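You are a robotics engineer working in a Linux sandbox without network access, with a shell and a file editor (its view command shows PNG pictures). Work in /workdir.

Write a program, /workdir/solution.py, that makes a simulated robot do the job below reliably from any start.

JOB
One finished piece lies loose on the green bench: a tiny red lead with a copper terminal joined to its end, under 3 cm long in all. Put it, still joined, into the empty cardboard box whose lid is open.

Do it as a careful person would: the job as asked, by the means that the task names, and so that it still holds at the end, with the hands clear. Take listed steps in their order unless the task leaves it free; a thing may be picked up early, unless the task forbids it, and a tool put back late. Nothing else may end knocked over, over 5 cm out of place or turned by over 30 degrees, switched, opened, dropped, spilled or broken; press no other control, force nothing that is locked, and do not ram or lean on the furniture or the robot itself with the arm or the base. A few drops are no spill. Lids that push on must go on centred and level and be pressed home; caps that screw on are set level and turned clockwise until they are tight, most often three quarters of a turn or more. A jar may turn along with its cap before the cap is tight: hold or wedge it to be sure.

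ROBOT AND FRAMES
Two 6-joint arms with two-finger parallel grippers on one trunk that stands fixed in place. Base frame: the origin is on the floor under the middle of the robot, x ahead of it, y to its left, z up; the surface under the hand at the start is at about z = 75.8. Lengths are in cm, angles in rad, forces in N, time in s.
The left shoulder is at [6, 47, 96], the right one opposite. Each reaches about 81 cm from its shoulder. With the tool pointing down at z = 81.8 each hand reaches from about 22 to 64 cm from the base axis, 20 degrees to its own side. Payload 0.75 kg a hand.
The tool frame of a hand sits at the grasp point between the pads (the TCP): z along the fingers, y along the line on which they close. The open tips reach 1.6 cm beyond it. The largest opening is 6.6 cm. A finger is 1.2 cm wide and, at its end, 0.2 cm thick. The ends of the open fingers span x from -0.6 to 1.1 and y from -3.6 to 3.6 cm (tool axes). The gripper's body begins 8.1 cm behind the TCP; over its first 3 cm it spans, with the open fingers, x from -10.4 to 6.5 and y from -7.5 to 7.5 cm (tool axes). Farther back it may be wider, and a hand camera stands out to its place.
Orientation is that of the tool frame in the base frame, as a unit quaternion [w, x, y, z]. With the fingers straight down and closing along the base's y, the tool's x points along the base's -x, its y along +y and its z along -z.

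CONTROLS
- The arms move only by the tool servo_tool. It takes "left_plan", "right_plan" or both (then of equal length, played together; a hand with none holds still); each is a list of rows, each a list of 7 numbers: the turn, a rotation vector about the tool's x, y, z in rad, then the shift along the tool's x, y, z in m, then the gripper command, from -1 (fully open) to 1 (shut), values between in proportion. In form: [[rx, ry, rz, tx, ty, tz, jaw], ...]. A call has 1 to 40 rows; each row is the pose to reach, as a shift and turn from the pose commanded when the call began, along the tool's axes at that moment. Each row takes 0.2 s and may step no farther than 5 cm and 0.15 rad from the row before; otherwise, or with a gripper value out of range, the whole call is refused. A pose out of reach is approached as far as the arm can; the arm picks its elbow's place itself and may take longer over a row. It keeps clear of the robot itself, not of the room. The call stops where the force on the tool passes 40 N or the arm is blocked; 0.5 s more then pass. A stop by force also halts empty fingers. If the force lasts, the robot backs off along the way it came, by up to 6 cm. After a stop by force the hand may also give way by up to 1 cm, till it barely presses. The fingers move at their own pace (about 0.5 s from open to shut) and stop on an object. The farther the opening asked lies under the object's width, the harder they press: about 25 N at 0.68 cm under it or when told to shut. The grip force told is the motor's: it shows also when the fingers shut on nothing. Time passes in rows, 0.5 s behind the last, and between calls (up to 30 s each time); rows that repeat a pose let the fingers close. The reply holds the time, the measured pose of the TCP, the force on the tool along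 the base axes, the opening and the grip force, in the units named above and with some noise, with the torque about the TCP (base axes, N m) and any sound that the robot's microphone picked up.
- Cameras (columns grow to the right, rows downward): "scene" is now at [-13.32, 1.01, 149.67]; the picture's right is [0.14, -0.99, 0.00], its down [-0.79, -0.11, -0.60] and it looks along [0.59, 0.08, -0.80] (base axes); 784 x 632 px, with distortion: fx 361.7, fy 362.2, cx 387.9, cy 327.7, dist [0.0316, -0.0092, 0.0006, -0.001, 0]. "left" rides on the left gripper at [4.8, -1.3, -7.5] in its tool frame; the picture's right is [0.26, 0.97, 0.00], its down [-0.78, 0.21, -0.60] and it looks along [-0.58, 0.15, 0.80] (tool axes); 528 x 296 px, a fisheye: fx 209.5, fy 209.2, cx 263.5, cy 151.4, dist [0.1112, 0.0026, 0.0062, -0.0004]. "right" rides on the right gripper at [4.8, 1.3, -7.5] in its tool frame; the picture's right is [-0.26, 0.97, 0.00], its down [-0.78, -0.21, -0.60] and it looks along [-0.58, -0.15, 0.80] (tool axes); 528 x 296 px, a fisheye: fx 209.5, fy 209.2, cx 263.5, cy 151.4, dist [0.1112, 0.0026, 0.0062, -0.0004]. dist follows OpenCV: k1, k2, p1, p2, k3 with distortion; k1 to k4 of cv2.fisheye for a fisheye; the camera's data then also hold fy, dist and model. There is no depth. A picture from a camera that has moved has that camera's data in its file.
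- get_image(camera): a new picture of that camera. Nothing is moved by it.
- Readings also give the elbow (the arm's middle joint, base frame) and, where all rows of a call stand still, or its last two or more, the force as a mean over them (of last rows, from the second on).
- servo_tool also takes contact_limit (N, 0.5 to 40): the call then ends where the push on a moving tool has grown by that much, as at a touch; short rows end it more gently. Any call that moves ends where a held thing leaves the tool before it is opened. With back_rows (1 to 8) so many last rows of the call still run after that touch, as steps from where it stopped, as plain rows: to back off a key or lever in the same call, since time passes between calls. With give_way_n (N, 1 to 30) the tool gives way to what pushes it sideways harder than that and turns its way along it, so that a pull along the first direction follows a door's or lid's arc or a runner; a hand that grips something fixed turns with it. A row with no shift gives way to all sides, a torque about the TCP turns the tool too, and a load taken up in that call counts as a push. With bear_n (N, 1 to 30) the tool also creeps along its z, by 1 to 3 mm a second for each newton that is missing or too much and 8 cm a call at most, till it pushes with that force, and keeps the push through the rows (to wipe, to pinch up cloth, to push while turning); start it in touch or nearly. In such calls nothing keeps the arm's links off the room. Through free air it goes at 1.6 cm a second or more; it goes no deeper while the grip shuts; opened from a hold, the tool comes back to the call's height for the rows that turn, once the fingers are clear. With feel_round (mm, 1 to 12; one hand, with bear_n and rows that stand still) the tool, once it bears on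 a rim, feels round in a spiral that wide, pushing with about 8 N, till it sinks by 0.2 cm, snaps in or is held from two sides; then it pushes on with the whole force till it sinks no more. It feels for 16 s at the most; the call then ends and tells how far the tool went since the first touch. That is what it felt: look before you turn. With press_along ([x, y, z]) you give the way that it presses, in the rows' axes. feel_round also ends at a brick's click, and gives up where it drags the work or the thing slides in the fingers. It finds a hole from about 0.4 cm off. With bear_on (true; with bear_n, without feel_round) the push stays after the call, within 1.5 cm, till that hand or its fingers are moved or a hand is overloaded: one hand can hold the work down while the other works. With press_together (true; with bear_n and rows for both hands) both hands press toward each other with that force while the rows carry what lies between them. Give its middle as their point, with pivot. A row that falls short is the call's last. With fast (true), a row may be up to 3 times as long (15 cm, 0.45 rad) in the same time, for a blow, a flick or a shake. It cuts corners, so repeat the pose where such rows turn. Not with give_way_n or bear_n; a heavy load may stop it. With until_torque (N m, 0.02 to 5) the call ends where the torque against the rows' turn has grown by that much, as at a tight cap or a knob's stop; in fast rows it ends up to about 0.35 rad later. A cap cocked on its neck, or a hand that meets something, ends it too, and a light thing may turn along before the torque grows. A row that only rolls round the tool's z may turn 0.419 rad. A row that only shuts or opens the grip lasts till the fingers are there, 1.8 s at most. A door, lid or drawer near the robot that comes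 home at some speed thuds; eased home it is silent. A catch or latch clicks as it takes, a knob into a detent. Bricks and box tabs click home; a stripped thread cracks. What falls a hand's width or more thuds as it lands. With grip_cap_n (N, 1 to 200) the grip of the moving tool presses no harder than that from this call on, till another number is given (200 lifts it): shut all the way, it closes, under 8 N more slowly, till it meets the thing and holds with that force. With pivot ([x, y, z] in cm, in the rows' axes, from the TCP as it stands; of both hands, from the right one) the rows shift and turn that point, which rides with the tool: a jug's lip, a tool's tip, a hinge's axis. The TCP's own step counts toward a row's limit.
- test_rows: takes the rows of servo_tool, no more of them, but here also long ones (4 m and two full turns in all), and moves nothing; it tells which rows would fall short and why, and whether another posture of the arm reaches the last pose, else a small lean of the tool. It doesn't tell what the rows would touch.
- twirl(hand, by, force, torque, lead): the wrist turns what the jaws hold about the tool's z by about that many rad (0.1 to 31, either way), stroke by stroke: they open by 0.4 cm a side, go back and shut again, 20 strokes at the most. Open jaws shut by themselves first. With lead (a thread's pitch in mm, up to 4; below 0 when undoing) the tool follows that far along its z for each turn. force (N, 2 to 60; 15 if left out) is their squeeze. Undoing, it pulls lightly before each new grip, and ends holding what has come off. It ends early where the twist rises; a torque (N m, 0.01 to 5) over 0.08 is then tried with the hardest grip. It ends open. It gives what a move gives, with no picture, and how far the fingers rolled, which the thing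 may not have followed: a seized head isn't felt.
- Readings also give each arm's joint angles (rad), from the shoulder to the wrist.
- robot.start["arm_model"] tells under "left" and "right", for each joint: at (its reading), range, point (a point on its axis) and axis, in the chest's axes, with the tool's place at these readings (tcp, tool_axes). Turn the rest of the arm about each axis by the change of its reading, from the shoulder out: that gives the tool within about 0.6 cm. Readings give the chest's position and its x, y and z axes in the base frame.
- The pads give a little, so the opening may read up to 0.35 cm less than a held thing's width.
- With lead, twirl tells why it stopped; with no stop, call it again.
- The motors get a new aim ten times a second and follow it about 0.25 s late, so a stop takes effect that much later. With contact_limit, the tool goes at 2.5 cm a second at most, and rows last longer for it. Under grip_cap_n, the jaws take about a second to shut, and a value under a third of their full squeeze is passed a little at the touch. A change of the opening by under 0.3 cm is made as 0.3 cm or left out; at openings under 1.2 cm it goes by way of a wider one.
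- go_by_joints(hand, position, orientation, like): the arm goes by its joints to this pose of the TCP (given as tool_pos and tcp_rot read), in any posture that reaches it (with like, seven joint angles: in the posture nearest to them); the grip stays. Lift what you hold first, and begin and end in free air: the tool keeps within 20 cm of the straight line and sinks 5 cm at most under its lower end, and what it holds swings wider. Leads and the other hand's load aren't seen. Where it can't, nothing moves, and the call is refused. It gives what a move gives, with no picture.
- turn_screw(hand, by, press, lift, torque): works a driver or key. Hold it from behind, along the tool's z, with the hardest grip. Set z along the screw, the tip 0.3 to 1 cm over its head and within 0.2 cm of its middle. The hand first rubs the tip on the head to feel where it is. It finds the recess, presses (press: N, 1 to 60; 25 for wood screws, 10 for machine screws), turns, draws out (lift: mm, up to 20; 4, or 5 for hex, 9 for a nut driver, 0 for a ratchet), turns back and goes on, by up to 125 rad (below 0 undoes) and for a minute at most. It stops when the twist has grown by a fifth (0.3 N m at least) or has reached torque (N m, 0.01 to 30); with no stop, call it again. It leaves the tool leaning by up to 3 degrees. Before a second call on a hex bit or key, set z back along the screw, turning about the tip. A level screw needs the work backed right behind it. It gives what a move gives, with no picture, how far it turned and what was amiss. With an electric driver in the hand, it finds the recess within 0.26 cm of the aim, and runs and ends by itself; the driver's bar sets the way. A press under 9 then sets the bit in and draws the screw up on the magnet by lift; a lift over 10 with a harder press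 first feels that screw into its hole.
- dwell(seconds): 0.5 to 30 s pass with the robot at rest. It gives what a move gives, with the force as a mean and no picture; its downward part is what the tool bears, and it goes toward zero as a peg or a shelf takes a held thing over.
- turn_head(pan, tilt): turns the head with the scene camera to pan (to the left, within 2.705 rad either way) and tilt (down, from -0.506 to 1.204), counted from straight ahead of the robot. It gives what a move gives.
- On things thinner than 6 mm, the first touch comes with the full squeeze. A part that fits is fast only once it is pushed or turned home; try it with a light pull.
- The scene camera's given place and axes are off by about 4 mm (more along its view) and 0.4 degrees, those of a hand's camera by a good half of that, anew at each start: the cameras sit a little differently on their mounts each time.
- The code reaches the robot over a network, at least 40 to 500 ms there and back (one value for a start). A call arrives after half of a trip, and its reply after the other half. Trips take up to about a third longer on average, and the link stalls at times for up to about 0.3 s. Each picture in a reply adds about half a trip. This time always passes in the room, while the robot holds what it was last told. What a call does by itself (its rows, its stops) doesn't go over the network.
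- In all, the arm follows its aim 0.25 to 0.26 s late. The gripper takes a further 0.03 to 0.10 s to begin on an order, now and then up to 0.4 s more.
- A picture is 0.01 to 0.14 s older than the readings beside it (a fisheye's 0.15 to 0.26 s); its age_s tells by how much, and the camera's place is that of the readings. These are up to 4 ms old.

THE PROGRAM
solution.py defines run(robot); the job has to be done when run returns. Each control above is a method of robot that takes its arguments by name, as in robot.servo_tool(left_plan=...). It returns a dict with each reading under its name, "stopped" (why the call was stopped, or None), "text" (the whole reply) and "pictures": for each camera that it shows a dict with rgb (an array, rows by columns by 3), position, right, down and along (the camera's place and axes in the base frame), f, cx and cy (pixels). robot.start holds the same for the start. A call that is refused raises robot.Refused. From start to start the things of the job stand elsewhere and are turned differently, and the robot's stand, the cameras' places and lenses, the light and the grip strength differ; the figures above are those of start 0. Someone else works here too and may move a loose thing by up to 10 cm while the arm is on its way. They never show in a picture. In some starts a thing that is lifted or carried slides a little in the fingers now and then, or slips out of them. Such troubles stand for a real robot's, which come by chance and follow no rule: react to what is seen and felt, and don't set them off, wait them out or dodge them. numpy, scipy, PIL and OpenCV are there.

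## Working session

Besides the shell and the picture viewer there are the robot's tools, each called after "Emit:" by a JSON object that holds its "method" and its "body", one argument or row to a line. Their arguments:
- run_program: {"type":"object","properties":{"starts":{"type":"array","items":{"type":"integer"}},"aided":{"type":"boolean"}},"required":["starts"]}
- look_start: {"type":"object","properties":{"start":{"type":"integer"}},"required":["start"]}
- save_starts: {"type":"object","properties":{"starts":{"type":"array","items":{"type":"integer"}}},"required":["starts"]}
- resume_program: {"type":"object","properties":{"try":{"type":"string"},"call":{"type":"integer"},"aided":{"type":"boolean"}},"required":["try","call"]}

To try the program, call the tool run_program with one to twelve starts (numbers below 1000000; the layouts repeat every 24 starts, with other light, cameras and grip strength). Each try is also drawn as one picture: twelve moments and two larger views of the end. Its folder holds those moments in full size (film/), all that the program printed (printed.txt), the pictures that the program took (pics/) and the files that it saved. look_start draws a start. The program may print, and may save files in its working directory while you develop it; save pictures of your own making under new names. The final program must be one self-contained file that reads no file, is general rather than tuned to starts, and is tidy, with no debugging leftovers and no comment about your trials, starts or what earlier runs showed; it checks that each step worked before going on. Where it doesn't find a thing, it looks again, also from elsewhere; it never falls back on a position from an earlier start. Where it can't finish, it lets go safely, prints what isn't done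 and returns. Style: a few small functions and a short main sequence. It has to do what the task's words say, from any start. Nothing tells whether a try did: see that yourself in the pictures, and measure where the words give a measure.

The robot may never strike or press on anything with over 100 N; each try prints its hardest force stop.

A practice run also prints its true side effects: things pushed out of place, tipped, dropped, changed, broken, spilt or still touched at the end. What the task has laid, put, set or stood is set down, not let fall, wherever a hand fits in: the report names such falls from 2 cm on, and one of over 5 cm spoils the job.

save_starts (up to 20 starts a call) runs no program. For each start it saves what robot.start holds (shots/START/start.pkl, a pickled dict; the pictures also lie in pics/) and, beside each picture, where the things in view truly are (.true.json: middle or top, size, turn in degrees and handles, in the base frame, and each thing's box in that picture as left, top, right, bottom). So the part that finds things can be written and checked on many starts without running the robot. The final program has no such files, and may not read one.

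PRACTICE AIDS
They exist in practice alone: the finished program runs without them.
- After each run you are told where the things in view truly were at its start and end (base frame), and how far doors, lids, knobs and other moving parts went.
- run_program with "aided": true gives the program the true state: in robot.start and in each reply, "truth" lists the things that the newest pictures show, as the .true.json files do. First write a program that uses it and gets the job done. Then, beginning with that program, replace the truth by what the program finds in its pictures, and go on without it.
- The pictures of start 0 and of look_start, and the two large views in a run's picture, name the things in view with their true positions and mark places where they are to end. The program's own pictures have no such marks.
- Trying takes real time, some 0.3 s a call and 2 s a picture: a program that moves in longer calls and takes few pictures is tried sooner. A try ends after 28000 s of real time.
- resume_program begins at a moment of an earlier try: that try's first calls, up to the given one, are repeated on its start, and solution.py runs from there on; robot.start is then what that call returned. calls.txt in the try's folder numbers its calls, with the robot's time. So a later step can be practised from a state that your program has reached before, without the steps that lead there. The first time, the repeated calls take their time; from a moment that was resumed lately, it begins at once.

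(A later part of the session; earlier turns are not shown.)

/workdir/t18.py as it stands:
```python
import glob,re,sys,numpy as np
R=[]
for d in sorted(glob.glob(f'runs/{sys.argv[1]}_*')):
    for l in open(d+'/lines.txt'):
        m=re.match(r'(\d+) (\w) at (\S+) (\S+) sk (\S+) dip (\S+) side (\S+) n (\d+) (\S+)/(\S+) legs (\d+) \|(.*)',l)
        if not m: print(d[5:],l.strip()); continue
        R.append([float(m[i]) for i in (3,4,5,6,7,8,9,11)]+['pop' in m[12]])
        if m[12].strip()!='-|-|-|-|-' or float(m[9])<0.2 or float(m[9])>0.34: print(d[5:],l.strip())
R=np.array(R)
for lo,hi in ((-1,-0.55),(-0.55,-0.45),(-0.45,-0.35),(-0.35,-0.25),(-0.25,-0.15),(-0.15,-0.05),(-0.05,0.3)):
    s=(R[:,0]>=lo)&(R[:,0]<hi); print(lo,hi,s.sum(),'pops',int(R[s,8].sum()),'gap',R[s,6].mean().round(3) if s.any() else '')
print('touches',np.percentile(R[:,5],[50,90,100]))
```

```bash
cd /workdir && ls && cat core.py
```

```text
boxm.py
cases.pkl
chk.py
core.py
core_v1.py
core_v2.py
core_v3.py
core_v4.py
core_v5.py
core_v6.py
core_v7.py
core_v8.py
core_v9.py
debug_tail.py
exp10_tail.py
exp2_tail.py
exp3_tail.py
exp4_tail.py
exp5_tail.py
exp6_tail.py
exp7_tail.py
exp8_tail.py
exp9_tail.py
exp_grip_tail.py
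explore_head.py
geo.py
mont.py
part_piece.py
part_plan.py
part_vision.py
pics
plan1.py
plan10.py
plan2.py
plan5.py
plan6.py
plan7.py
plan9.py
runs
shots
solution.py
start0
summ.py
t1.py
t10.py
t11.py
t12.py
t13.py
t14.py
t15.py
t16.py
t17.py
t18.py
t19.py
t2.py
t20.py
t21.py
t3.out
t3.py
t4.pkl
t4.py
t5.py
t6.py
t7.py
t8.py
t9.py
t_box.py
t_calls.py
t_dbg.py
t_fp.py
t_h.py
t_inbox.py
t_piece.py
t_plan.py
t_plan2.py
t_scene.py
t_tip.py
v
v1.py
v2.py
v_exp.py
v_log.py
vis.py
"""Pick the tiny lead with its terminal off the green bench and set it down in the open box.

Lengths are in cm, angles in rad, and places in the base frame unless stated otherwise.
A hand pose is six numbers: the middle of the fingertips (3), the hand's yaw, and its lean
(a rotation vector about the base's x and y).
"""
from collections import namedtuple
from itertools import product

import cv2
import numpy as np
from scipy.optimize import least_squares
from scipy.spatial.transform import Rotation

BENCH_Z = 76.0
PIECE_Z = BENCH_Z + 0.2
CARRY_Z = BENCH_Z + 17.0
# Along the piece from the middle of its red sleeve: where an upright hand grips it, and the terminal's end.
GRIP_AT, TERMINAL_END = -0.24, 1.7
LEAST_RED = 0.045  # how much the sleeve must stand out from the bench
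WORK_MIDDLE, WORK_RADIUS = (42.0, 0.0), 40.0
HEAD_POSES = ((0.0, 0.95), (0.3, 0.8), (-0.3, 1.05))

# The box in its own frame: origin under its middle, y towards the hinge of the lid.
HALF_WIDTH, HALF_LENGTH, FLOOR, RIM = 4.5, 7.5, 0.4, 6.5
HINGE = np.array([0.0, HALF_LENGTH, RIM])
LID_AXES = Rotation.from_euler("x", 30, degrees=True).as_matrix()
LID_LENGTH, FLAP = 15.0, 1.4

SHOULDERS = {"left": np.array([6.0, 47.0, 96.0]), "right": np.array([6.0, -47.0, 96.0])}
TIP = np.array([0.38, 0.0, 1.6])  # middle of the fingertips in the tool frame
TIP_TO_WRIST, EASY_REACH, FULL_REACH = 21.6, 57.0, 59.5
MAX_ROLL, MAX_LEAN, SHOULDER_SLACK = 2.5, 0.8, 0.04
GRASP_GAP, RELEASE_GAP, FULL_GAP = 2.0, 1.3, 6.6
TOUCH_N, GRIP_N = 4.0, 8.0
LEAST_DIP = 0.09  # how far the gripping hand leans towards the terminal at least
# Rail, cameras and wrist of the hand: least x, greatest x, half width in y, distance behind the tips.
HAND_BLOCKS = ((-2.6, 2.0, 7.5, 8.6), (0.0, 6.4, 2.2, 8.5), (-11.3, 0.0, 2.6, 9.9), (-3.7, 3.3, 3.5, 9.5))
# How far a hand may truly be turned (3) and shifted (3) from its readings.
HAND_SPREAD = np.array([0.05, 0.05, 0.05, 0.8, 0.8, 0.4])
FULL_DOUBT = np.diag(HAND_SPREAD ** 2)
# Planning costs: of passing the piece to the other arm, and of a pose that is too bad to try.
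RELAY_COST, HOPELESS = 4.0, 20.0

Box = namedtuple("Box", "x y yaw")
Piece = namedtuple("Piece", "place yaw")  # the middle of the red lead, and the way from there to the terminal


# ---------------------------------------------------------------- geometry

def turn(vector):
    return Rotation.from_rotvec(vector).as_matrix()


def yaw_turn(angle):
    return turn([0.0, 0.0, angle])


def length(vectors):
    return np.linalg.norm(vectors, axis=-1)


def unit(vectors):
    return vectors / length(vectors)[..., None]


def bearing(vectors):
    return np.arctan2(vectors[..., 1], vectors[..., 0])


def wrap(angle, period=2 * np.pi):
    return (angle + period / 2) % period - period / 2


def lattice(*values):
    return np.array(list(product(*values)), float)


def grid(xs, ys, z):
    return np.stack(np.broadcast_arrays(xs[:, None], ys, z), -1)


def from_box(box, points):
    return np.asarray(points) @ yaw_turn(box.yaw).T + [box.x, box.y, BENCH_Z]


def to_box(box, points):
    return (np.asarray(points) - [box.x, box.y, BENCH_Z]) @ yaw_turn(box.yaw)


def from_lid(points):
    return points @ LID_AXES.T + HINGE


def hand_axes(poses):
    lean, yaw = poses[..., [4, 5, 5]] * [1, 1, 0], poses[..., [3, 3, 3]] * [0, 0, 1]
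    return turn(lean) @ turn(yaw) @ np.diag([-1.0, 1.0, -1.0])


def jaw(gap):
    return 1 - 2 * gap / FULL_GAP


def estimate(misfit, mean, doubt, tolerances=(None,)):
    """Least squares with a prior: value, covariance, surprise. Ever narrower tolerances shed outliers."""
    weights = np.linalg.cholesky(np.linalg.inv(doubt)).T

    def errors(change, tolerance):
        miss = misfit(mean + change)
        return np.r_[miss if tolerance is None else 0.5 * miss / np.hypot(miss, tolerance), weights @ change]

    change = np.zeros(len(mean))
    for tolerance in tolerances:
        fit = least_squares(errors, change, x_scale=np.sqrt(np.diag(doubt)), args=(tolerance,), max_nfev=25)
        change = fit.x
    return mean + change, np.linalg.inv(fit.jac.T @ fit.jac), 2 * fit.cost


# ---------------------------------------------------------------- cameras

def picture(robot, camera):
    return robot.get_image(camera=camera)["pictures"][camera]


def view_axes(pic):
    return np.array([pic["right"], pic["down"], pic["along"]])


def sight_line(pic, points):
    """Directions to points in the camera's own axes."""
    return unit((points - pic["position"]) @ view_axes(pic).T)


def sample(pic, image, points):
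    """Values of an image of this camera at a two-dimensional array of points; zero out of view."""
    x, y, z = np.moveaxis(sight_line(pic, points), -1, 0)
    k, side = pic["dist"], np.hypot(x, y) + 1e-9
    angle = np.minimum(np.arctan2(side, z), 1.5)
    if pic["model"] == "fisheye":
        radius = angle * np.polyval([*k[3::-1], 1.0], angle ** 2)
    else:
        radius = np.tan(angle) * np.polyval([k[4], k[1], k[0], 1.0], np.tan(angle) ** 2)
    pixels = pic["cx"] + pic["f"] * radius * x / side, pic["cy"] + pic["fy"] * radius * y / side
    return cv2.remap(image, *np.float32(np.where(angle < 1.05, pixels, -1e4)), cv2.INTER_LINEAR)


def rays(pic, pixels):
    lens = np.array([[pic["f"], 0, pic["cx"]], [0, pic["fy"], pic["cy"]], [0, 0, 1]])
    undistort = cv2.fisheye.undistortPoints if pic["model"] == "fisheye" else cv2.undistortPoints
    flat = undistort(np.float64(pixels).reshape(-1, 1, 2), lens, np.float64(pic["dist"])).reshape(-1, 2)
    return unit(np.c_[flat, np.ones(len(flat))] @ view_axes(pic))


def top_view(pic, middle, radius, step):
    """A round part of the picture laid flat on the bench, and the place of each of its pixels."""
    ticks = np.arange(-radius - 1, radius + 1, step)
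    places = grid(middle[0] + ticks, middle[1] + ticks, PIECE_Z)
    inside = np.hypot(ticks[:, None], ticks) < radius
    return np.float32(sample(pic, pic["rgb"], places) * inside[..., None]), places


def hsv(rgb):
    return cv2.split(cv2.cvtColor(np.float32(rgb) / 255, cv2.COLOR_RGB2HSV))


def is_bench(rgb):
    hue, sat, val = hsv(rgb)
    return (hue > 110) & (hue < 180) & (sat > 0.2) & (val > 0.14)


def is_card(rgb):
    hue, sat, val = hsv(rgb)
    return ((hue > 35) & (hue < 85) & (sat > 0.2) & (val > 0.35)) | ((val > 0.9) & (sat <= 0.2))


def square(size):
    return np.ones([int(size / 2) * 2 + 1] * 2, np.uint8)


def blur(image, sigma):
    return cv2.GaussianBlur(image, (0, 0), sigma)


# ---------------------------------------------------------------- seeing the box

def box_guesses(pic):
    """Rough poses that put card over the body and the open lid, and bench around the foot."""
    rgb = blur(pic["rgb"], 0.8)
    card, bench = np.float32(is_card(rgb)), np.float32(is_bench(rgb))
    across, along = np.linspace(-3.9, 3.9, 3), np.linspace(-6.9, 6.9, 5)
    tests = ((0.5, card - bench, lattice(across, along, [0.5, RIM])),
             (0.4, card - bench, from_lid(lattice(across, np.linspace(2, LID_LENGTH - 0.6, 5), [0]))),
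             (0.3, bench, np.r_[lattice([-6.5, 6.5], along, [0]), lattice(across, [-9.5], [0])]))
    ticks = np.arange(-WORK_RADIUS, WORK_RADIUS)
    middles = lattice(WORK_MIDDLE[0] + ticks, WORK_MIDDLE[1] + ticks, [BENCH_Z])
    middles = middles[sample(pic, card, middles[:, None] + [0, 0, RIM])[:, 0] > 0.5]
    guesses = []
    for yaw in np.radians(np.arange(0, 360, 7.5)) if len(middles) else []:
        scores = sum(weight * sample(pic, image, middles[:, None] + points @ yaw_turn(yaw).T).mean(1)
                     for weight, image, points in tests)
        guesses.append((scores.max(), Box(*middles[scores.argmax(), :2], yaw)))
    return [box for score, box in sorted(guesses, reverse=True)[:8] if score > 0.65]


def card_border(pic):
    """Rays through the pixels that are halfway up a step from bench to card."""
    rgb = blur(pic["rgb"], 0.8)
    red = np.float32(rgb[..., 0])
    level = red - (cv2.dilate(red, square(7)) + cv2.erode(red, square(7))) / 2
    near_both = np.all([cv2.dilate(cv2.erode(np.uint8(mask), square(3)), square(9))
                        for mask in (is_card(rgb), is_bench(rgb))], 0)
    pixels = []
    for right, down in ((1, 0), (0, 1)):
        beside = np.roll(level, (-down, -right), (0, 1))
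        rows, cols = np.nonzero((near_both & (level * beside < 0))[:-1, :-1])
        share = level[rows, cols] / (level - beside)[rows, cols]
        pixels.extend(np.c_[cols + right * share, rows + down * share])
    return rays(pic, pixels[::2]) if pixels else np.zeros((0, 3))


def outline_misses(box, eye, directions):
    """The angle by which each ray from the eye passes outside the box and its lid (inside: below zero)."""
    sides = [-HALF_WIDTH, HALF_WIDTH]
    misses = []
    for part in (lattice(sides, [-HALF_LENGTH, HALF_LENGTH], [0, RIM]),
                 from_lid(lattice(sides, [0, LID_LENGTH], [0])),
                 from_lid(lattice(sides, [LID_LENGTH], [0, FLAP]))):
        corners = unit(from_box(box, part) - eye)
        normals = unit(np.cross(corners[:, None], corners)[~np.eye(len(corners), dtype=bool)])
        outline = normals[(normals @ corners.T).max(1) < 1e-9]
        misses.append((directions @ outline.T).max(1))
    return np.min(misses, 0)


def find_box(pic, last=None):
    """The open box in a picture, or None. The pose in which it was last seen is one more guess."""
    border, pixel = card_border(pic), 1 / pic["f"]

    def misses(values):
        return outline_misses(Box(*values[:3]), pic["position"] + [0, 0, values[3]], border)

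    best, best_match = None, 40
    for guess in ([last] if last else []) + box_guesses(pic):
        values, _, _ = estimate(misses, np.r_[guess, 0], np.diag([2, 2, 0.1, 0.4]) ** 2, (4 * pixel, 1.5 * pixel))
        match = np.sum(np.abs(misses(values)) < 1.5 * pixel)
        if match > best_match:
            best, best_match = Box(*values[:3]), match
    return best


# ---------------------------------------------------------------- seeing the piece

def stand_out(top, bench, step):
    """How much warmer and how much redder than the bench around it each pixel of a top view is."""
    share = blur(np.float32(bench), 0.8 / step)
    ground = blur(top * bench[..., None], 0.8 / step) / (share[..., None] + 1e-3)
    excess = blur(top - ground, 0.08 / step) / (ground[..., 1:2] + 20)
    # Red is measured off the plane of the bench's colour and the greys, so shade and glints don't count.
    return excess[..., 0] * (share > 0.3), np.sum(excess * unit(np.cross(ground + [0, 1, 0], [1, 1, 1])), -1)


def sliver(points):
    """Width, length and direction (either way round) of a patch of points."""
    spreads, axes = np.linalg.eigh(np.cov(points[:, :2].T))
    return *np.sqrt(12 * np.abs(spreads)), axes[:, 1]


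def find_piece(pic, middle=WORK_MIDDLE, radius=WORK_RADIUS, step=0.1):
    """The likeliest sliver with a red part that lies alone on the bench near middle, or None."""
    top, places = top_view(pic, middle, radius, step)
    bench = is_bench(top)
    warm, red = stand_out(top, bench, step)
    bulky = cv2.dilate(cv2.erode(np.uint8(~bench), square(1.5 / step)), square(2.0 / step))
    warm[bulky > 0] = 0
    blobs = np.uint8(warm > np.maximum(0.12, 0.3 * cv2.dilate(warm, square(0.8 / step))))
    blobs = cv2.morphologyEx(blobs, cv2.MORPH_CLOSE, square(0.3 / step))
    _, labels, stats, _ = cv2.connectedComponentsWithStats(blobs)
    best, best_score = None, LEAST_RED
    for label in np.nonzero(np.abs(stats[:, cv2.CC_STAT_AREA] * step ** 2 - 1.5) < 1.2)[0]:
        blob = labels == label
        points, redness = places[blob], red[blob]
        width, size, axis = sliver(points)
        distance = cv2.distanceTransform(np.uint8(~blob), cv2.DIST_L2, 3) * step
        score = redness.max() * bench[(distance > 0.4) & (distance < 0.9)].mean() ** 4
        if 1.4 < size < 3.3 and width < 1.1 and score > best_score:
            lead = points[redness > 0.5 * redness.max()].mean(0)
            ends = [warm[length(places[..., :2] - lead[:2] - 1.4 * way) < 0.4].clip(0).sum() for way in (axis, -axis)]
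            best, best_score = Piece(lead, bearing(axis if ends[0] > ends[1] else -axis)), score
    return best


def follow_piece(pic, piece, step=0.04):
    """The piece by its red sleeve alone, for views in which the fingers crowd it. None if it has gone."""
    top, places = top_view(pic, piece.place, 2.5, step)
    _, red = stand_out(top, is_bench(top), step)
    red *= 120 / (blur(top[..., 1], 0.08 / step) + 20)  # so that a shaded sleeve outdoes a bright terminal
    peak = np.argmax(red / (1 + (length(places - piece.place) / 1.5) ** 4))
    _, labels = cv2.connectedComponents(np.uint8(red > 0.55 * red.flat[peak]))
    sleeve = places[labels == labels.flat[peak]]
    if red.flat[peak] < LEAST_RED or not 0.1 < len(sleeve) * step ** 2 < 1.0:
        return None
    return Piece(sleeve.mean(0), piece.yaw + wrap(bearing(sliver(sleeve)[2]) - piece.yaw, np.pi))


def shows_piece_inside(pic, box):
    """Whether a red spot lies on the part of the box's floor that the picture shows."""
    floor = grid(np.arange(-HALF_WIDTH, HALF_WIDTH, 0.1), np.arange(-HALF_LENGTH, HALF_LENGTH, 0.1), FLOOR)
    eye = to_box(box, pic["position"])
    at_rim = floor + (eye - floor) * (RIM - FLOOR) / (eye[2] - FLOOR)
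    in_view = np.all(np.abs(at_rim[..., :2]) < [HALF_WIDTH - 0.8, HALF_LENGTH - 0.8], -1)
    top = blur(sample(pic, pic["rgb"], from_box(box, floor)), 0.8)
    (hue, sat, _), (card_hue, card_sat, card_val) = hsv(top), hsv(cv2.medianBlur(top, 13))
    card = cv2.erode(np.uint8((card_hue > 20) & (card_hue < 85) & (card_sat > 0.3) & (card_val > 0.2)), square(7))
    return np.sum(in_view & (card > 0) & (sat > 0.3) & (wrap(card_hue - hue, 360) > 6)) >= 8


def fingertip_shift(pic, tip, axes, gap):
    """How far (tool frame) the dark fingertips show from their due place in the picture of their own camera."""
    corner, runs = np.array([0.5, gap / 2, 0.0]), np.linspace(0.2, 0.8, 5)[:, None]
    outline = np.r_[corner + runs * [-1, 0, 0], corner + runs * [-0.4, 1, 0]]
    outward = np.repeat([[0, -0.08, 0], [0.08, 0, 0]], len(runs), 0)
    ticks = np.arange(-0.8, 0.8, 0.025)
    shifts, light = lattice(ticks, ticks, [0]), np.log(np.float32(pic["rgb"][..., 1]) + 10)
< truncated lines 408-564 >
...---------------------------------- planning

def box_shell(box):
    """Points on the walls and the lid of the box."""
    across, along = np.linspace(-HALF_WIDTH, HALF_WIDTH, 10), np.linspace(-HALF_LENGTH, HALF_LENGTH, 16)
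    heights, up_lid = [2.5, 4.5, RIM], np.linspace(1, LID_LENGTH, 15)
    walls = np.r_[lattice(across[[0, -1]], along, heights), lattice(across, along[[0, -1]], heights)]
    lid = np.r_[lattice(across[::3], up_lid, [0]), lattice(across, [LID_LENGTH], [0, FLAP])]
    return from_box(box, np.r_[walls, from_lid(lid)])


def clearance(poses, gap, points, overhang=(0.0, 0.0, 0.0)):
    """Room between the points and the hand, with what it holds, as it comes in along its fingers to each pose."""
    x, y, z = np.moveaxis(np.float32((points - poses[:, None, :3]) @ hand_axes(poses)), -1, 0)
    y, taper = np.abs(y), 0.4 * np.clip(-z, 0, 6.2)
    parts = [(np.abs(x) - 0.6 - taper, y - gap / 2 - 0.25 - taper, z),
             (np.abs(x - overhang[0] / 2) - abs(overhang[0]) / 2, y - 0.4, z - max(overhang[2], 0))]
    parts += [(np.maximum(low - x, x - high), y - half, 1.3 * (z + behind)) for low, high, half, behind in HAND_BLOCKS]
    room = [np.linalg.norm(np.maximum(part, 0), axis=0) + np.minimum(np.max(part, 0), 0) for part in parts]
    return np.min(room, axis=(0, 2))


def crowding(room, wanted):
    return 1.5 * np.maximum(wanted - room, 0) ** 2 / wanted + 4 * np.maximum(0.7 - room, 0) + 6 * np.maximum(-room, 0)


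def strain(arm, poses):
    """The cost of stretching, rolling and leaning the arm to each pose."""
    wrist = arm.wrist(poses)
    excess = (length(wrist) - FULL_REACH, 10 * (np.abs(poses[:, 3] - bearing(wrist)) - MAX_ROLL),
              20 * (length(poses[:, 4:]) - MAX_LEAN))
    return 8 * np.maximum(excess, 0).sum(0) + 0.2 * np.maximum(length(wrist) - EASY_REACH, 0) ** 2


def best_pose(arm, low, high, cost):
    """The cheapest pose between two places that the arm can take, and its cost, by a narrowing search."""
    yaw_now, ahead, groups = arm.pose()[3], bearing(low - SHOULDERS[arm.side]), np.arange(10)
    low, high = np.r_[low, ahead - MAX_ROLL, -MAX_LEAN, -MAX_LEAN], np.r_[high, ahead + MAX_ROLL, MAX_LEAN, MAX_LEAN]
    random = np.random.default_rng(0)
    poses = random.uniform(low, high, (len(groups), 150, 6))
    poses[..., 3] = np.linspace(low[3], high[3], len(groups))[:, None]
    for scatter in np.geomspace(0.12, 0.003, 30):
        flat = poses.reshape(-1, 6)
        costs = (cost(flat) + strain(arm, flat) + 0.12 * np.abs(flat[:, 3] - yaw_now)).reshape(len(groups), -1)
        best = poses[groups, costs.argmin(1)]
        poses = np.clip(best[:, None] + scatter * (high - low) * random.normal(size=(len(groups), 40, 6)), low, high)
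        poses[:, 0] = best
    return best[costs.min(1).argmin()], costs.min()


def dip(poses, piece):
    """How far the hand leans along the piece, towards its terminal."""
    return -hand_axes(poses)[..., 2] @ yaw_turn(piece.yaw)[:, 0]


def grip_spot(piece, dipped=LEAST_DIP):
    """Where the fingertips belong: on the sleeve, but not so far forward that they pinch the joint."""
    return np.r_[piece.place[:2], BENCH_Z] + (GRIP_AT - 0.2 * dipped) * yaw_turn(piece.yaw)[:, 0]


def plan_grasp(arm, piece, box):
    """Pose and cost for taking the piece by its sleeve."""
    shell, spot = box_shell(box), grip_spot(piece)

    def cost(poses):
        askew, lean = wrap(poses[:, 3] - piece.yaw, np.pi), length(poses[:, 4:])
        # The corners of the tips that lie over the sleeve have to be the lowest, or they ride over it.
        raised = np.maximum(LEAST_DIP - dip(poses, piece), 0)
        return (crowding(clearance(poses, GRASP_GAP, shell), 3.0) + 10 * askew ** 2 + 2 * lean + 8 * lean ** 2
                + 10 * raised + 40 * raised ** 2 + 50 * hand_axes(poses)[:, 2, 1] ** 2)

    return best_pose(arm, spot, spot, cost)


def plan_release(arm, box):
    """Pose and cost for letting go on the floor of the box, or as low over it as the hand fits."""
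    shell, lowest, overhang = box_shell(box), FLOOR + 0.4, arm.overhang * arm.holds()

    def cost(poses):
        tip, end = to_box(box, poses[:, :3]), to_box(box, poses[:, :3] + hand_axes(poses) @ overhang)
        stray = np.maximum(np.abs([tip, end])[..., :2] - [HALF_WIDTH - 2.2, HALF_LENGTH - 2.5], 0).sum((0, 2))
        # The terminal must not be the first to meet the floor: that would bend the joint.
        droop = np.maximum(lowest + 0.3 - end[:, 2], 0) * arm.holds()
        fall, lean = tip[:, 2] - lowest, length(poses[:, 4:])
        return (crowding(clearance(poses, RELEASE_GAP, shell, overhang), 2.0) + 10 * (stray + droop)
                + 1.5 * fall + 0.2 * fall ** 2 + lean + 2 * lean ** 2 + 0.05 * length((tip + end)[:, :2] / 2))

    middle = from_box(box, [0, 0, lowest])
    return best_pose(arm, middle - [5, 5, 0], middle + [5, 5, 3.5], cost)


def choose_arm(arms, piece, box):
    """The arm that is to pick the piece up, though the other may have to put it in the box; or None."""
    grasps, releases = [plan_grasp(arm, piece, box)[1] for arm in arms], [plan_release(arm, box)[1] for arm in arms]
    costs = np.add.outer(grasps, releases) + RELAY_COST * (1 - np.eye(2))
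    picker, packer = np.unravel_index(costs.argmin(), costs.shape)
    return arms[picker] if max(grasps[picker], releases[packer]) < HOPELESS else None


def free_spot(pic, box):
    """A bare place on the bench, away from the box, that both arms reach as easily as may be."""
    top, places = top_view(pic, WORK_MIDDLE, WORK_RADIUS, 1.0)
    bare = cv2.distanceTransform(np.uint8(is_bench(top)), cv2.DIST_L2, 3)
    off_box = length(places[:, :, None, :2] - box_shell(box)[:, :2]).min(-1)
    stretch = np.max([length(places - shoulder) for shoulder in SHOULDERS.values()], 0)
    cost = stretch - 10 * np.minimum(bare, 4.5) - 2 * np.minimum(off_box, 8)
    return places.reshape(-1, 3)[cost.argmin()]


# ---------------------------------------------------------------- steps

def withdraw(arm, z=CARRY_Z):
    """Draw the hand back along its fingers to about this height. False if it stays lower."""
    pose = arm.pose()
    for _ in range(3):
        if arm.pose()[2] < z - 1.5 and arm.unload():
            arm.move(arm.at_height(pose, z), step=1.3)
    return arm.pose()[2] >= z - 1.5


def park(arm):
    """Take the hand up and to its own side, out of the scene camera's way."""
    home = np.array([23.0, 0.87 * SHOULDERS[arm.side][1], BENCH_Z + 30, 0, 0, 0])
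    if not arm.holds():
        arm.gap = GRASP_GAP
    for _ in range(3):
        if length(arm.pose()[:3] - home[:3]) > 6 and withdraw(arm):
            arm.move(home, step=4.0, rest=0)


def survey(robot, box):
    """The box and the piece on the bench as the head sees them; None for what it doesn't."""
    seen = piece = None
    for pan, tilt in HEAD_POSES:
        robot.turn_head(pan=pan, tilt=tilt)
        pic = picture(robot, "scene")
        seen, piece = find_box(pic, box) or seen, find_piece(pic) or piece
        if seen and piece:
            break
    return seen, piece


def search_by_hand(arms, find):
    """Look down on the bench from many places, till find sees its thing in a picture."""
    for arm in arms:
        arm.gap = FULL_GAP
        for x in (28.0, 40.0, 52.0):
            lookout = np.array([x, 0.3 * SHOULDERS[arm.side][1], BENCH_Z + 24, 0, 0, 0])
            arm.move(arm.at_height(lookout, lookout[2], EASY_REACH))
            found = find(arm.look())
            if found:
                break
        park(arm)
        if found:
            return found
    return None


def still_there(robot, piece, box):
    """False if the head sees the piece or the box in a new place."""
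    pic = picture(robot, "scene")
    piece_now, box_now = find_piece(pic, piece.place, 14) or piece, find_box(pic, box) or box
    return length(piece_now.place - piece.place) < 1 and length(box_shell(box_now) - box_shell(box)).max() < 2


def touch_bench(arm, aim):
    """Rest the fingertips lightly on the bench and take the hand's height from that. False if that fails."""
    if not arm.move(arm.at_height(aim, arm.pose()[2]), rest=10, bear_n=TOUCH_N):
        return False
    slope = np.abs(hand_axes(arm.pose())[2])
    offset = BENCH_Z + 0.5 * slope[0] + arm.gap / 2 * slope[1] - arm.read_hand()[0][2]
    return arm.learn(lambda error: (error[5:] - offset) / 0.1)


def straddle(arm, piece, aim):
    """From above, rest the open fingertips on the bench at either side of the piece. The piece as seen, or None."""
    arm.gap = GRASP_GAP
    if not (withdraw(arm, BENCH_Z + 3) and arm.settle(aim, 3.0, 0.5)):
        return None
    arm.align_to_fingers()
    return (arm.align_to_piece(piece) and arm.settle(aim, 1.0, 0.25) and arm.align_to_piece(piece)
            and touch_bench(arm, aim) and follow_piece(arm.look(), piece))


def grip_miss(arm, piece):
    """How far the grip spot lies from the fingertips, along the piece and across it."""
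    return (grip_spot(piece, dip(arm.pose(), piece)) - arm.pose()[:3]) @ yaw_turn(piece.yaw) * [1, 1, 0]


def close_in(arm, piece, box):
    """Bring the fingers almost shut round the right part of the sleeve. The piece as seen, or None."""
    allowance = np.array([0.15, 0.0, 0.0])
    for attempt in range(10):
        grasp, _ = plan_grasp(arm, piece, box)
        if length(grasp[3:] - arm.pose()[3:]) > 0.5:
            return None
        aim = grip_spot(piece, dip(grasp, piece)) + yaw_turn(piece.yaw) @ allowance
        planned_yaw, piece = piece.yaw, straddle(arm, piece, np.r_[aim, grasp[3:]])
        if not piece:
            return None
        miss = grip_miss(arm, piece)
        if length(miss) < 0.45:
            # Closing fingers let the hand skid, and a tilted hand loses touch: so touch and look once more.
            arm.set_fingers(1.3, 0.8)
            piece = touch_bench(arm, arm.pose()) and follow_piece(arm.look(), piece)
            if not piece:
                return None
            miss[0] = grip_miss(arm, piece)[0]
            if max(abs(miss[0]), 0.5 * abs(piece.yaw - planned_yaw)) < 0.1 + 0.015 * attempt:
                return piece
            arm.set_fingers(RELEASE_GAP)
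        allowance += miss / (attempt + 1.4)
    return None


def grip(arm, piece):
    """Shut the fingers by stages, so that they straighten the piece before they squeeze it."""
    pose = arm.pose()
    arm.overhang = (piece.place + TERMINAL_END * yaw_turn(piece.yaw)[:, 0] - pose[:3]) @ hand_axes(pose) * [1, 0, 1]
    arm.set_fingers(0.46, 0, 0)
    return arm.holds()


def pick(arm, piece, box):
    """Come down on the piece by sight, grip it and lift it in one piece. False if that didn't work."""
    arm.gap = GRASP_GAP
    for height in (CARRY_Z - BENCH_Z, 11.0, 7.5):
        grasp, _ = plan_grasp(arm, piece, box)
        piece = arm.settle(grasp, height, 1.0) and still_there(arm.robot, piece, box) and arm.align_to_piece(piece)
        if not piece:
            return False
    piece = close_in(arm, piece, box)
    return bool(piece) and grip(arm, piece) and withdraw(arm) and arm.holds() and not arm.parted


def let_go(arm, pose):
    """Lower the piece to a pose and open the fingers there. False if it didn't get that low."""
    if not arm.settle(pose, pose[2] - BENCH_Z + 2, 0.4):
        return False
    for _ in range(3):
        if arm.pose()[2] > pose[2] + 0.3:
            arm.move(arm.at_height(pose, pose[2]), step=0.7)
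    if not arm.holds() or arm.pose()[2] > pose[2] + 1.0:
        return False
    arm.set_fingers(RELEASE_GAP)
    return True


def hover_over_box(arm, box):
    """Bring the hand over the box by sight. The pose for letting go, or None if that didn't work."""
    for height, within in ((CARRY_Z - BENCH_Z, 1.5), (RIM + 6, 0.8)):
        release, _ = plan_release(arm, box)
        if not (arm.settle(release, height, within) and arm.align_to_box(box)):
            return None
    return release


def put_in_box(arm, box):
    """Set the held piece down in the box. False if the fingers didn't open there."""
    release = hover_over_box(arm, box)
    return (release is not None and arm.settle(release, RIM + 1.5, 0.4) and arm.align_to_box(box)
            and arm.settle(release, RIM - 1, 0.4) and let_go(arm, release))


def put_on_bench(arm, box):
    """Set the held piece down where either arm can take it up again. False if it is still held."""
    park(arm)
    spot = Piece(free_spot(picture(arm.robot, "scene"), box), 0.0)
    pose, _ = plan_grasp(arm, spot, box)
    for _ in range(4):
        if arm.holds() and arm.settle(pose, CARRY_Z - BENCH_Z, 1.5):
            let_go(arm, pose + [0, 0, 0.6, 0, 0, 0])
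    return not arm.holds()


def deliver(arm, arms, box):
    """Take the held piece to the box, wherever that stands by now. True if it is then seen inside."""
    for _ in range(3):
        box = find_box(picture(arm.robot, "scene"), box) or box
        costs = {each: plan_release(each, box)[1] for each in arms}
        if not arm.holds() or costs[arm] > min(HOPELESS, min(costs.values()) + RELAY_COST):
            break
        if put_in_box(arm, box):
            return seen_in_box(arm, box, (9.0, 17.0))
        park(arm)
    return False


def seen_in_box(arm, box, heights):
    for height in heights:
        withdraw(arm, BENCH_Z + height)
        if shows_piece_inside(arm.look(), box):
            return True
    return False


def look_into_box(arms, box):
    arm = min(arms, key=lambda arm: plan_release(arm, box)[1])
    seen = hover_over_box(arm, box) is not None and seen_in_box(arm, box, (12.0, 18.0))
    park(arm)
    return seen


def pack_piece(robot, arms):
    """Do the job, starting over after each mishap. What went wrong in the end, or None."""
    box = None
    for _ in range(7):
        for arm in arms:
            park(arm)
        box, piece = survey(robot, box)
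        box = box or search_by_hand(arms, find_box)
        if not box:
            return "the open box was not found"
        if not piece and look_into_box(arms, box):
            return None
        piece = piece or search_by_hand(arms, find_piece)
        if not piece:
            return "the piece was not found"
        arm = choose_arm(arms, piece, box)
        if not arm:
            return "the piece or the box is out of reach"
        delivered = pick(arm, piece, box) and deliver(arm, arms, box)
        if arm.holds() and not put_on_bench(arm, box):
            return "it could not be set down"
        if arm.parted:
            return "its terminal was heard to come off"
        if delivered:
            return None
    return "it could not be picked up and carried there"


def run(robot):
    arms = [Arm(robot, side) for side in SHOULDERS]
    problem = pack_piece(robot, arms)
    for arm in arms:
        park(arm)
    print(f"Not done: the joined piece is not in the box; {problem}." if problem else "The piece lies in the box.")
```

```bash
cd /workdir && python t18.py 043 | tail -40; wc -l runs/043_*/lines.txt | tail -20; cat plan10.py
```

```text
043_start559 3 r at -0.28 -0.29 sk 2 dip 26 side 0 n 2 0.29/8 legs 0 |-|-|-|-|- steep
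043_start559 4 r at -0.25 -0.11 sk -12 dip 22 side -0 n 2 0.22/19 legs 0 |-|-|-|-|- skewed
043_start559 5 r at -0.20 -0.21 sk 1 dip 9 side 13 n 2 0.25/8 legs 0 |-|-|-|-|STOP  the held thing left the tool; sideways
043_start559 6 r at -0.44 -0.12 sk 1 dip 26 side -0 n 4 0.29/9 legs 0 |-|-|-|-|- steep
043_start559 7 r at -0.38 0.17 sk -11 dip 22 side 0 n 2 0.29/8 legs 0 |-|-|-|-|- skewed
043_start559 8 r at -0.31 0.20 sk -1 dip 9 side -13 n 4 0.27/8 legs 0 |-|-|-|-|- sideways
043_start559 9 r at -0.31 -0.20 sk -3 dip 27 side 1 n 2 0.29/8 legs 0 |-|-|-|-|- steep
043_start559 10 r at -0.19 0.14 sk 13 dip 22 side -0 n 6 0.29/8 legs 0 |-|-|-|-|- skewed
043_start559 11 r at -0.18 0.26 sk 4 dip 10 side -13 n 4 0.23/8 legs 0 |-|-|-|-|- sideways
043_start559 12 r at -0.40 -0.19 sk -0 dip 26 side 0 n 4 0.29/9 legs 0 |-|-|-|-|- steep
043_start559 13 r at -0.33 -0.06 sk 14 dip 22 side 0 n 9 0.29/9 legs 0 |-|-|-|-|- skewed
043_start559 14 r at -0.20 -0.21 sk 2 dip 9 side 13 n 6 0.29/8 legs 0 |-|-|-|-|- sideways
043_start559 15 r at -0.36 -0.02 sk -4 dip 26 side -0 n 6 0.29/8 legs 0 |-|-|-|-|- steep
043_start559 16 r at -0.30 -0.01 sk -15 dip 22 side 0 n 2 0.26/14 legs 0 |-|-|-|-|- skewed
043_start559 17 r at -0.29 -0.01 sk 3 dip 9 side 13 n 6 0.27/8 legs 0 |-|-|-|-|- sideways
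043_start563 0 r at -0.35 -0.13 sk 2 dip 26 side 1 n 6 0.26/8 legs 0 |-|-|-|-|- steep
043_start563 1 r at -0.33 0.19 sk -22 dip 21 side 0 n 2 0.26/8 legs 0 |-|-|-|-|- skewed
043_start563 2 r at -0.20 0.12 sk -1 dip 9 side -13 n 6 0.26/8 legs 0 |-|-|-|-|- sideways
043_start563 3 r at -0.29 -0.23 sk -2 dip 26 side 0 n 2 0.26/8 legs 0 |-|-|-|-|- steep
043_start563 4 r at -0.40 -0.08 sk 17 dip 21 side 0 n 2 0.26/8 legs 0 |-|-|-|-|- skewed
043_start563 5 r at -0.25 -0.07 sk -0 dip 9 side 13 n 6 0.26/9 legs 0 |-|-|-|-|- sideways
043_start563 6 r at -0.41 -0.15 sk 4 dip 26 side 0 n 2 0.26/8 legs 0 |-|-|-|-|- steep
043_start563 7 r at -0.38 -0.21 sk 17 dip 21 side 0 n 2 0.26/8 legs 0 |-|-|-|-|- skewed
043_start563 8 r at -0.33 0.04 sk 1 dip 9 side -13 n 4 0.29/9 legs 0 |-|-|-|-|- sideways
043_start563 9 r at -0.38 -0.21 sk 1 dip 26 side 0 n 8 0.26/9 legs 0 |-|-|-|-|- steep
043_start563 10 r at -0.34 -0.21 sk 17 dip 21 side 0 n 2 0.26/8 legs 0 |-|-|-|-|- skewed
043_start563 11 r at -0.20 0.15 sk -2 dip 8 side -13 n 4 0.26/9 legs 0 |-|-|-|-|- sideways
043_start563 12 r at -0.25 -0.26 sk 3 dip 26 side 0 n 2 0.29/8 legs 0 |-|-|-|-|- steep
043_start563 13 r at -0.25 -0.23 sk 16 dip 22 side 0 n 2 0.29/8 legs 0 |-|-|-|-|- skewed
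043_start563 14 r at -0.20 -0.06 sk -1 dip 9 side -13 n 4 0.26/8 legs 0 |-|-|-|-|- sideways
043_start563 15 r at -0.29 -0.22 sk 4 dip 26 side 0 n 2 0.29/9 legs 0 |-|-|-|-|- steep
043_start563 16 r at -0.43 0.01 sk -19 dip 21 side 0 n 6 0.24/9 legs 0 |-|pop|-|-|- skewed
-1 -0.55 0 pops 0 gap 
-0.55 -0.45 0 pops 0 gap 
-0.45 -0.35 32 pops 5 gap 0.275
-0.35 -0.25 88 pops 0 gap 0.277
-0.25 -0.15 49 pops 1 gap 0.28
-0.15 -0.05 2 pops 1 gap 0.275
-0.05 0.3 0 pops 0 gap 
touches [ 4.  7. 13.]
   18 runs/043_start512/lines.txt
   18 runs/043_start527/lines.txt
   11 runs/043_start528/lines.txt
   10 runs/043_start529/lines.txt
   18 runs/043_start535/lines.txt
   14 runs/043_start536/lines.txt
    3 runs/043_start539/lines.txt
    8 runs/043_start546/lines.txt
   18 runs/043_start547/lines.txt
   18 runs/043_start551/lines.txt
   18 runs/043_start559/lines.txt
   17 runs/043_start563/lines.txt
  171 total
SEED, CYCLES, LEGS = 2, 18, 2
def FLIP(piece, box):
    return abs(wrap(box.yaw - np.radians(-161))) < 0.1 or length(np.array(box[:2]) - FLIP8) < 2
FLIP8 = [40.5, 1.7]
def CHOOSE(rng, k, flip):
    sign = rng.choice([-1, 1]); r = np.radians
    if flip: _C.update(name='flip', flip=True, skew=rng.uniform(-0.05, 0.05), dip=r(rng.uniform(5, 14)), side=0.0)
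    else:
        name = ('steep', 'skewed', 'sideways')[k % 3]
        sk, dp, sd = {'steep': (0, 27, 0), 'skewed': (14, 23, 0), 'sideways': (0, 9, 13)}[name]
        _C.update(name=name, flip=False, skew=r(sk * sign), dip=r(dp), side=r(sd * sign))
```

```bash
cd /workdir && sed -n 290,460p core.py
```

```text
def follow_piece(pic, piece, step=0.04):
    """The piece by its red sleeve alone, for views in which the fingers crowd it. None if it has gone."""
    top, places = top_view(pic, piece.place, 2.5, step)
    _, red = stand_out(top, is_bench(top), step)
    red *= 120 / (blur(top[..., 1], 0.08 / step) + 20)  # so that a shaded sleeve outdoes a bright terminal
    peak = np.argmax(red / (1 + (length(places - piece.place) / 1.5) ** 4))
    _, labels = cv2.connectedComponents(np.uint8(red > 0.55 * red.flat[peak]))
    sleeve = places[labels == labels.flat[peak]]
    if red.flat[peak] < LEAST_RED or not 0.1 < len(sleeve) * step ** 2 < 1.0:
        return None
    return Piece(sleeve.mean(0), piece.yaw + wrap(bearing(sliver(sleeve)[2]) - piece.yaw, np.pi))


def shows_piece_inside(pic, box):
    """Whether a red spot lies on the part of the box's floor that the picture shows."""
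    floor = grid(np.arange(-HALF_WIDTH, HALF_WIDTH, 0.1), np.arange(-HALF_LENGTH, HALF_LENGTH, 0.1), FLOOR)
    eye = to_box(box, pic["position"])
    at_rim = floor + (eye - floor) * (RIM - FLOOR) / (eye[2] - FLOOR)
    in_view = np.all(np.abs(at_rim[..., :2]) < [HALF_WIDTH - 0.8, HALF_LENGTH - 0.8], -1)
    top = blur(sample(pic, pic["rgb"], from_box(box, floor)), 0.8)
    (hue, sat, _), (card_hue, card_sat, card_val) = hsv(top), hsv(cv2.medianBlur(top, 13))
    card = cv2.erode(np.uint8((card_hue > 20) & (card_hue < 85) & (card_sat > 0.3) & (card_val > 0.2)), square(7))
    return np.sum(in_view & (card > 0) & (sat > 0.3) & (wrap(card_hue - hue, 360) > 6)) >= 8


def fingertip_shift(pic, tip, axes, gap):
    """How far (tool frame) the dark fingertips show from their due place in the picture of their own camera."""
    corner, runs = np.array([0.5, gap / 2, 0.0]), np.linspace(0.2, 0.8, 5)[:, None]
    outline = np.r_[corner + runs * [-1, 0, 0], corner + runs * [-0.4, 1, 0]]
    outward = np.repeat([[0, -0.08, 0], [0.08, 0, 0]], len(runs), 0)
    ticks = np.arange(-0.8, 0.8, 0.025)
    shifts, light = lattice(ticks, ticks, [0]), np.log(np.float32(pic["rgb"][..., 1]) + 10)
    beside, within = (sample(pic, light, tip + (shifts[:, None] + np.r_[points, points * [1, -1, 1]]) @ axes.T)
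                      for points in (outline + outward, outline - outward))
    contrast = np.tanh((beside - within) / 0.4).mean(1)
    return shifts[contrast.argmax()] * (contrast.max() > 0.2)


# ---------------------------------------------------------------- one arm

class Arm:
    """An arm, with a running estimate of how far its hand truly is from where it is read."""

    def __init__(self, robot, side):
        self.robot, self.side = robot, side
        self.readings = robot.start
        self.parted = False  # whether the terminal was heard to pop off, and not to snap back on
        self.error, self.doubt = np.zeros(6), FULL_DOUBT
        self.camera_shift = np.zeros(3)  # of the hand's camera on its mount, in the tool frame
        self.gap = FULL_GAP
        self.overhang = np.zeros(3)  # from the fingertips to the held terminal's end, in the tool frame

    def reading(self, name):
        return self.readings[f"{self.side}_{name}"]

    def read_hand(self):
        """The fingertips' middle and the tool's axes, as the motors tell them."""
        axes = Rotation.from_quat(np.roll(self.reading("tcp_rot"), -1)).as_matrix()
        return self.reading("tool_pos") + axes @ TIP, axes

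    def wrist(self, poses):
        """From the shoulder to the wrist, with the hand truly at these poses."""
        fingers = hand_axes(poses)[..., 2] @ turn(self.error[:3])
        return poses[..., :3] - self.error[3:] - TIP_TO_WRIST * fingers - SHOULDERS[self.side]

    def pose(self):
        tip, axes = self.read_hand()
        axes = turn(self.error[:3]) @ axes
        lean = Rotation.align_vectors([axes[:, 2]], [[0, 0, -1]])[0].as_rotvec()
        pose = np.r_[tip + self.error[3:], bearing(-turn(-lean) @ axes[:, 0]), lean[:2]]
        ahead = bearing(self.wrist(pose))
        pose[3] = ahead + wrap(pose[3] - ahead)
        return pose

    def at_height(self, pose, z, reach=None):
        """The pose slid along its fingers to height z, leaning more where the reach demands it."""
        reach = reach or np.clip(length(self.wrist(pose)), EASY_REACH, FULL_REACH)
        fingers = hand_axes(pose)[:, 2]
        pose = np.r_[pose[:3] + fingers * (z - pose[2]) / fingers[2], pose[3:]]
        for _ in range(80):
            wrist = self.wrist(pose)
            if length(wrist) > reach + 0.2:
                pose[4:] += 0.01 * unit(np.cross(wrist, [0, 0, 1]))[:2]
        return pose

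    def servo(self, rows, **options):
        """Play rows and listen. False if they were stopped or refused."""
        try:
            self.readings = self.robot.servo_tool(**{f"{self.side}_plan": rows}, **options)
        except self.robot.Refused:
            return False
        for sound in self.readings.get("heard", "").split(", "):
            self.parted = {"pop": True, "snap": False}.get(sound, self.parted)
        return not self.readings["stopped"]

    def move(self, goal, step=3.0, rest=1, **options):
        """Go straight to a pose and rest there for some rows. False if that didn't run to its end."""
        start = self.pose()
        travel = max(length(goal[:3] - start[:3]), 32 * length(goal[3:] - start[3:]))
        count = int(travel / step) + 1
        if count > 24:
            return all(self.move(pose, step, rest) for pose in ((start + goal) / 2, goal))
        path = np.r_[np.linspace(start, goal, count + 1)[1:], np.tile(goal, (rest, 1))]
        tip, axes = self.read_hand()
        turns = axes.T @ turn(-self.error[:3]) @ hand_axes(path)
        shifts = (path[:, :3] - self.error[3:] - tip) @ axes + TIP - turns @ TIP
        self.doubt = self.doubt + (1 - np.exp(-travel / 80)) * (FULL_DOUBT - self.doubt)
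        rows = np.c_[Rotation.from_matrix(turns).as_rotvec(), shifts / 100, np.full(len(path), jaw(self.gap))]
        return self.servo(rows.tolist(), **options)

    def set_fingers(self, *gaps):
        """Take the fingers gently to one opening after the other, with the hand at rest."""
        for gap in gaps:
            self.gap = gap
            self.servo([[0.0] * 6 + [jaw(gap)]] * 2, grip_cap_n=GRIP_N)

    def settle(self, pose, height, within):
        """Go to this height over a pose, and correct what the soft joints leave. False if it stays far off."""
        goal = self.at_height(pose, BENCH_Z + height)
        for _ in range(4):
            if not self.move(goal):
                return False
            off = length((self.pose() - goal) * [1, 1, 0.5, 5, 8, 8])
            if off < within:
                break
        return off < within + 0.6

    def unload(self):
        """Swing up about the shoulder by its slack. Drawn back without that, the hand first dips."""
        pose, shoulder = self.pose(), SHOULDERS[self.side]
        swing = SHOULDER_SLACK * unit(np.cross(self.wrist(pose), [0, 0, 1]))
        return self.move(np.r_[shoulder + turn(swing) @ (pose[:3] - shoulder), pose[3], pose[4:] + swing[:2]], rest=0)

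    def holds(self):
        return self.gap == 0 and 0.08 < self.reading("finger_gap") < 0.6

    def corrected(self, pic, error):
        """The picture of this hand's camera, placed as it is if the hand is off by error."""
        (tip, axes), spin = self.read_hand(), turn(error[:3])
        position = tip + error[3:] + spin @ (pic["position"] + axes @ self.camera_shift - tip)
        return {**pic, "position": position, **{name: spin @ pic[name] for name in ("right", "down", "along")}}

    def look(self):
        return self.corrected(picture(self.robot, self.side), self.error)

    def learn(self, misfit):
        """Take in a measurement of the hand's error, unless it is too surprising to be true."""
        error, doubt, surprise = estimate(misfit, self.error, self.doubt)
        if surprise < 16:
            self.error, self.doubt = error, doubt
        return surprise < 16

    def align_to_fingers(self):
        """Correct the camera's place on the hand by the sight of the open fingertips."""
        pic = picture(self.robot, self.side)
        self.camera_shift = -fingertip_shift(pic, *self.read_hand(), self.reading("finger_gap"))

    def align_to_piece(self, piece):
        """Correct the hand's pose by the sight of the piece. The piece as seen, or None if it isn't there."""
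        raw = picture(self.robot, self.side)
        pic = self.corrected(raw, self.error)
        seen = follow_piece(pic, piece) if self.pose()[2] < BENCH_Z + 5 else find_piece(pic, piece.place, 7, 0.04)
        if not seen or abs(wrap(seen.yaw - piece.yaw, np.pi)) > 0.35:
            return None
        sight = sight_line(pic, seen.place)
        for _ in range(2):
            if self.learn(lambda error: (sight_line(self.corrected(raw, error), piece.place) - sight) / 0.008):
                return Piece(piece.place, seen.yaw)
            self.doubt = FULL_DOUBT
```

```bash
cd /workdir && python t18.py 043 > /tmp/o43.txt; grep -i "pop" /tmp/o43.txt | head -20; echo; for c in flip steep skewed sideways; do echo $c $(grep -c " $c$" /tmp/o43.txt) pops $(grep " $c$" /tmp/o43.txt | grep -c pop) stops $(grep " $c$" /tmp/o43.txt | grep -c STOP); done; grep STOP /tmp/o43.txt; cat t18.py
```

```text
043_start528 10 l at -0.36 0.26 sk 15 dip 22 side -1 n 11 0.25/13 legs 0 |-|-|-|-|pop skewed
043_start529 9 r at -0.39 0.05 sk -1 dip 26 side -0 n 8 0.27/10 legs 0 |-|-|-|-|pop steep
043_start536 13 r at -0.15 -0.04 sk 4 dip 5 side -0 n 10 0.27/9 legs 0 |-|-|pop|-|- flip
043_start539 2 r at -0.36 -0.16 sk 3 dip 8 side 13 n 2 0.25/8 legs 0 |-|pop|-|-|- sideways
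043_start546 7 r at -0.43 -0.04 sk 9 dip 23 side -0 n 8 0.32/9 legs 0 |-|-|-|-|pop skewed
043_start559 2 r at -0.20 -0.20 sk 3 dip 8 side 13 n 5 0.26/8 legs 0 |pop,snap|-|-|-|- sideways
043_start563 16 r at -0.43 0.01 sk -19 dip 21 side 0 n 6 0.24/9 legs 0 |-|pop|-|-|- skewed
-1 -0.55 0 pops 0 gap 
-0.55 -0.45 0 pops 0 gap 
-0.45 -0.35 32 pops 5 gap 0.275
-0.35 -0.25 88 pops 0 gap 0.277
-0.25 -0.15 49 pops 1 gap 0.28
-0.15 -0.05 2 pops 1 gap 0.275
-0.05 0.3 0 pops 0 gap 

flip 68 pops 1 stops 0
steep 29 pops 1 stops 0
skewed 25 pops 3 stops 0
sideways 32 pops 2 stops 2
043_start529 8 r at -0.28 0.22 sk -1 dip 8 side -13 n 4 0.25/10 legs 0 |-|-|STOP  the force on the tool passed |-|- sideways
043_start547 3 l at -0.29 -0.04 sk -7 dip 5 side -12 n 3 0.29/10 legs 0 |STOP the force on the tool passed i|-|-|-|- planned
043_start559 5 r at -0.20 -0.21 sk 1 dip 9 side 13 n 2 0.25/8 legs 0 |-|-|-|-|STOP  the held thing left the tool; sideways
import glob,re,sys,numpy as np
R=[]
for d in sorted(glob.glob(f'runs/{sys.argv[1]}_*')):
    for l in open(d+'/lines.txt'):
        m=re.match(r'(\d+) (\w) at (\S+) (\S+) sk (\S+) dip (\S+) side (\S+) n (\d+) (\S+)/(\S+) legs (\d+) \|(.*)',l)
        if not m: print(d[5:],l.strip()); continue
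        R.append([float(m[i]) for i in (3,4,5,6,7,8,9,11)]+['pop' in m[12]])
        if m[12].strip()!='-|-|-|-|-' or float(m[9])<0.2 or float(m[9])>0.34: print(d[5:],l.strip())
R=np.array(R)
for lo,hi in ((-1,-0.55),(-0.55,-0.45),(-0.45,-0.35),(-0.35,-0.25),(-0.25,-0.15),(-0.15,-0.05),(-0.05,0.3)):
    s=(R[:,0]>=lo)&(R[:,0]<hi); print(lo,hi,s.sum(),'pops',int(R[s,8].sum()),'gap',R[s,6].mean().round(3) if s.any() else '')
print('touches',np.percentile(R[:,5],[50,90,100]))
```

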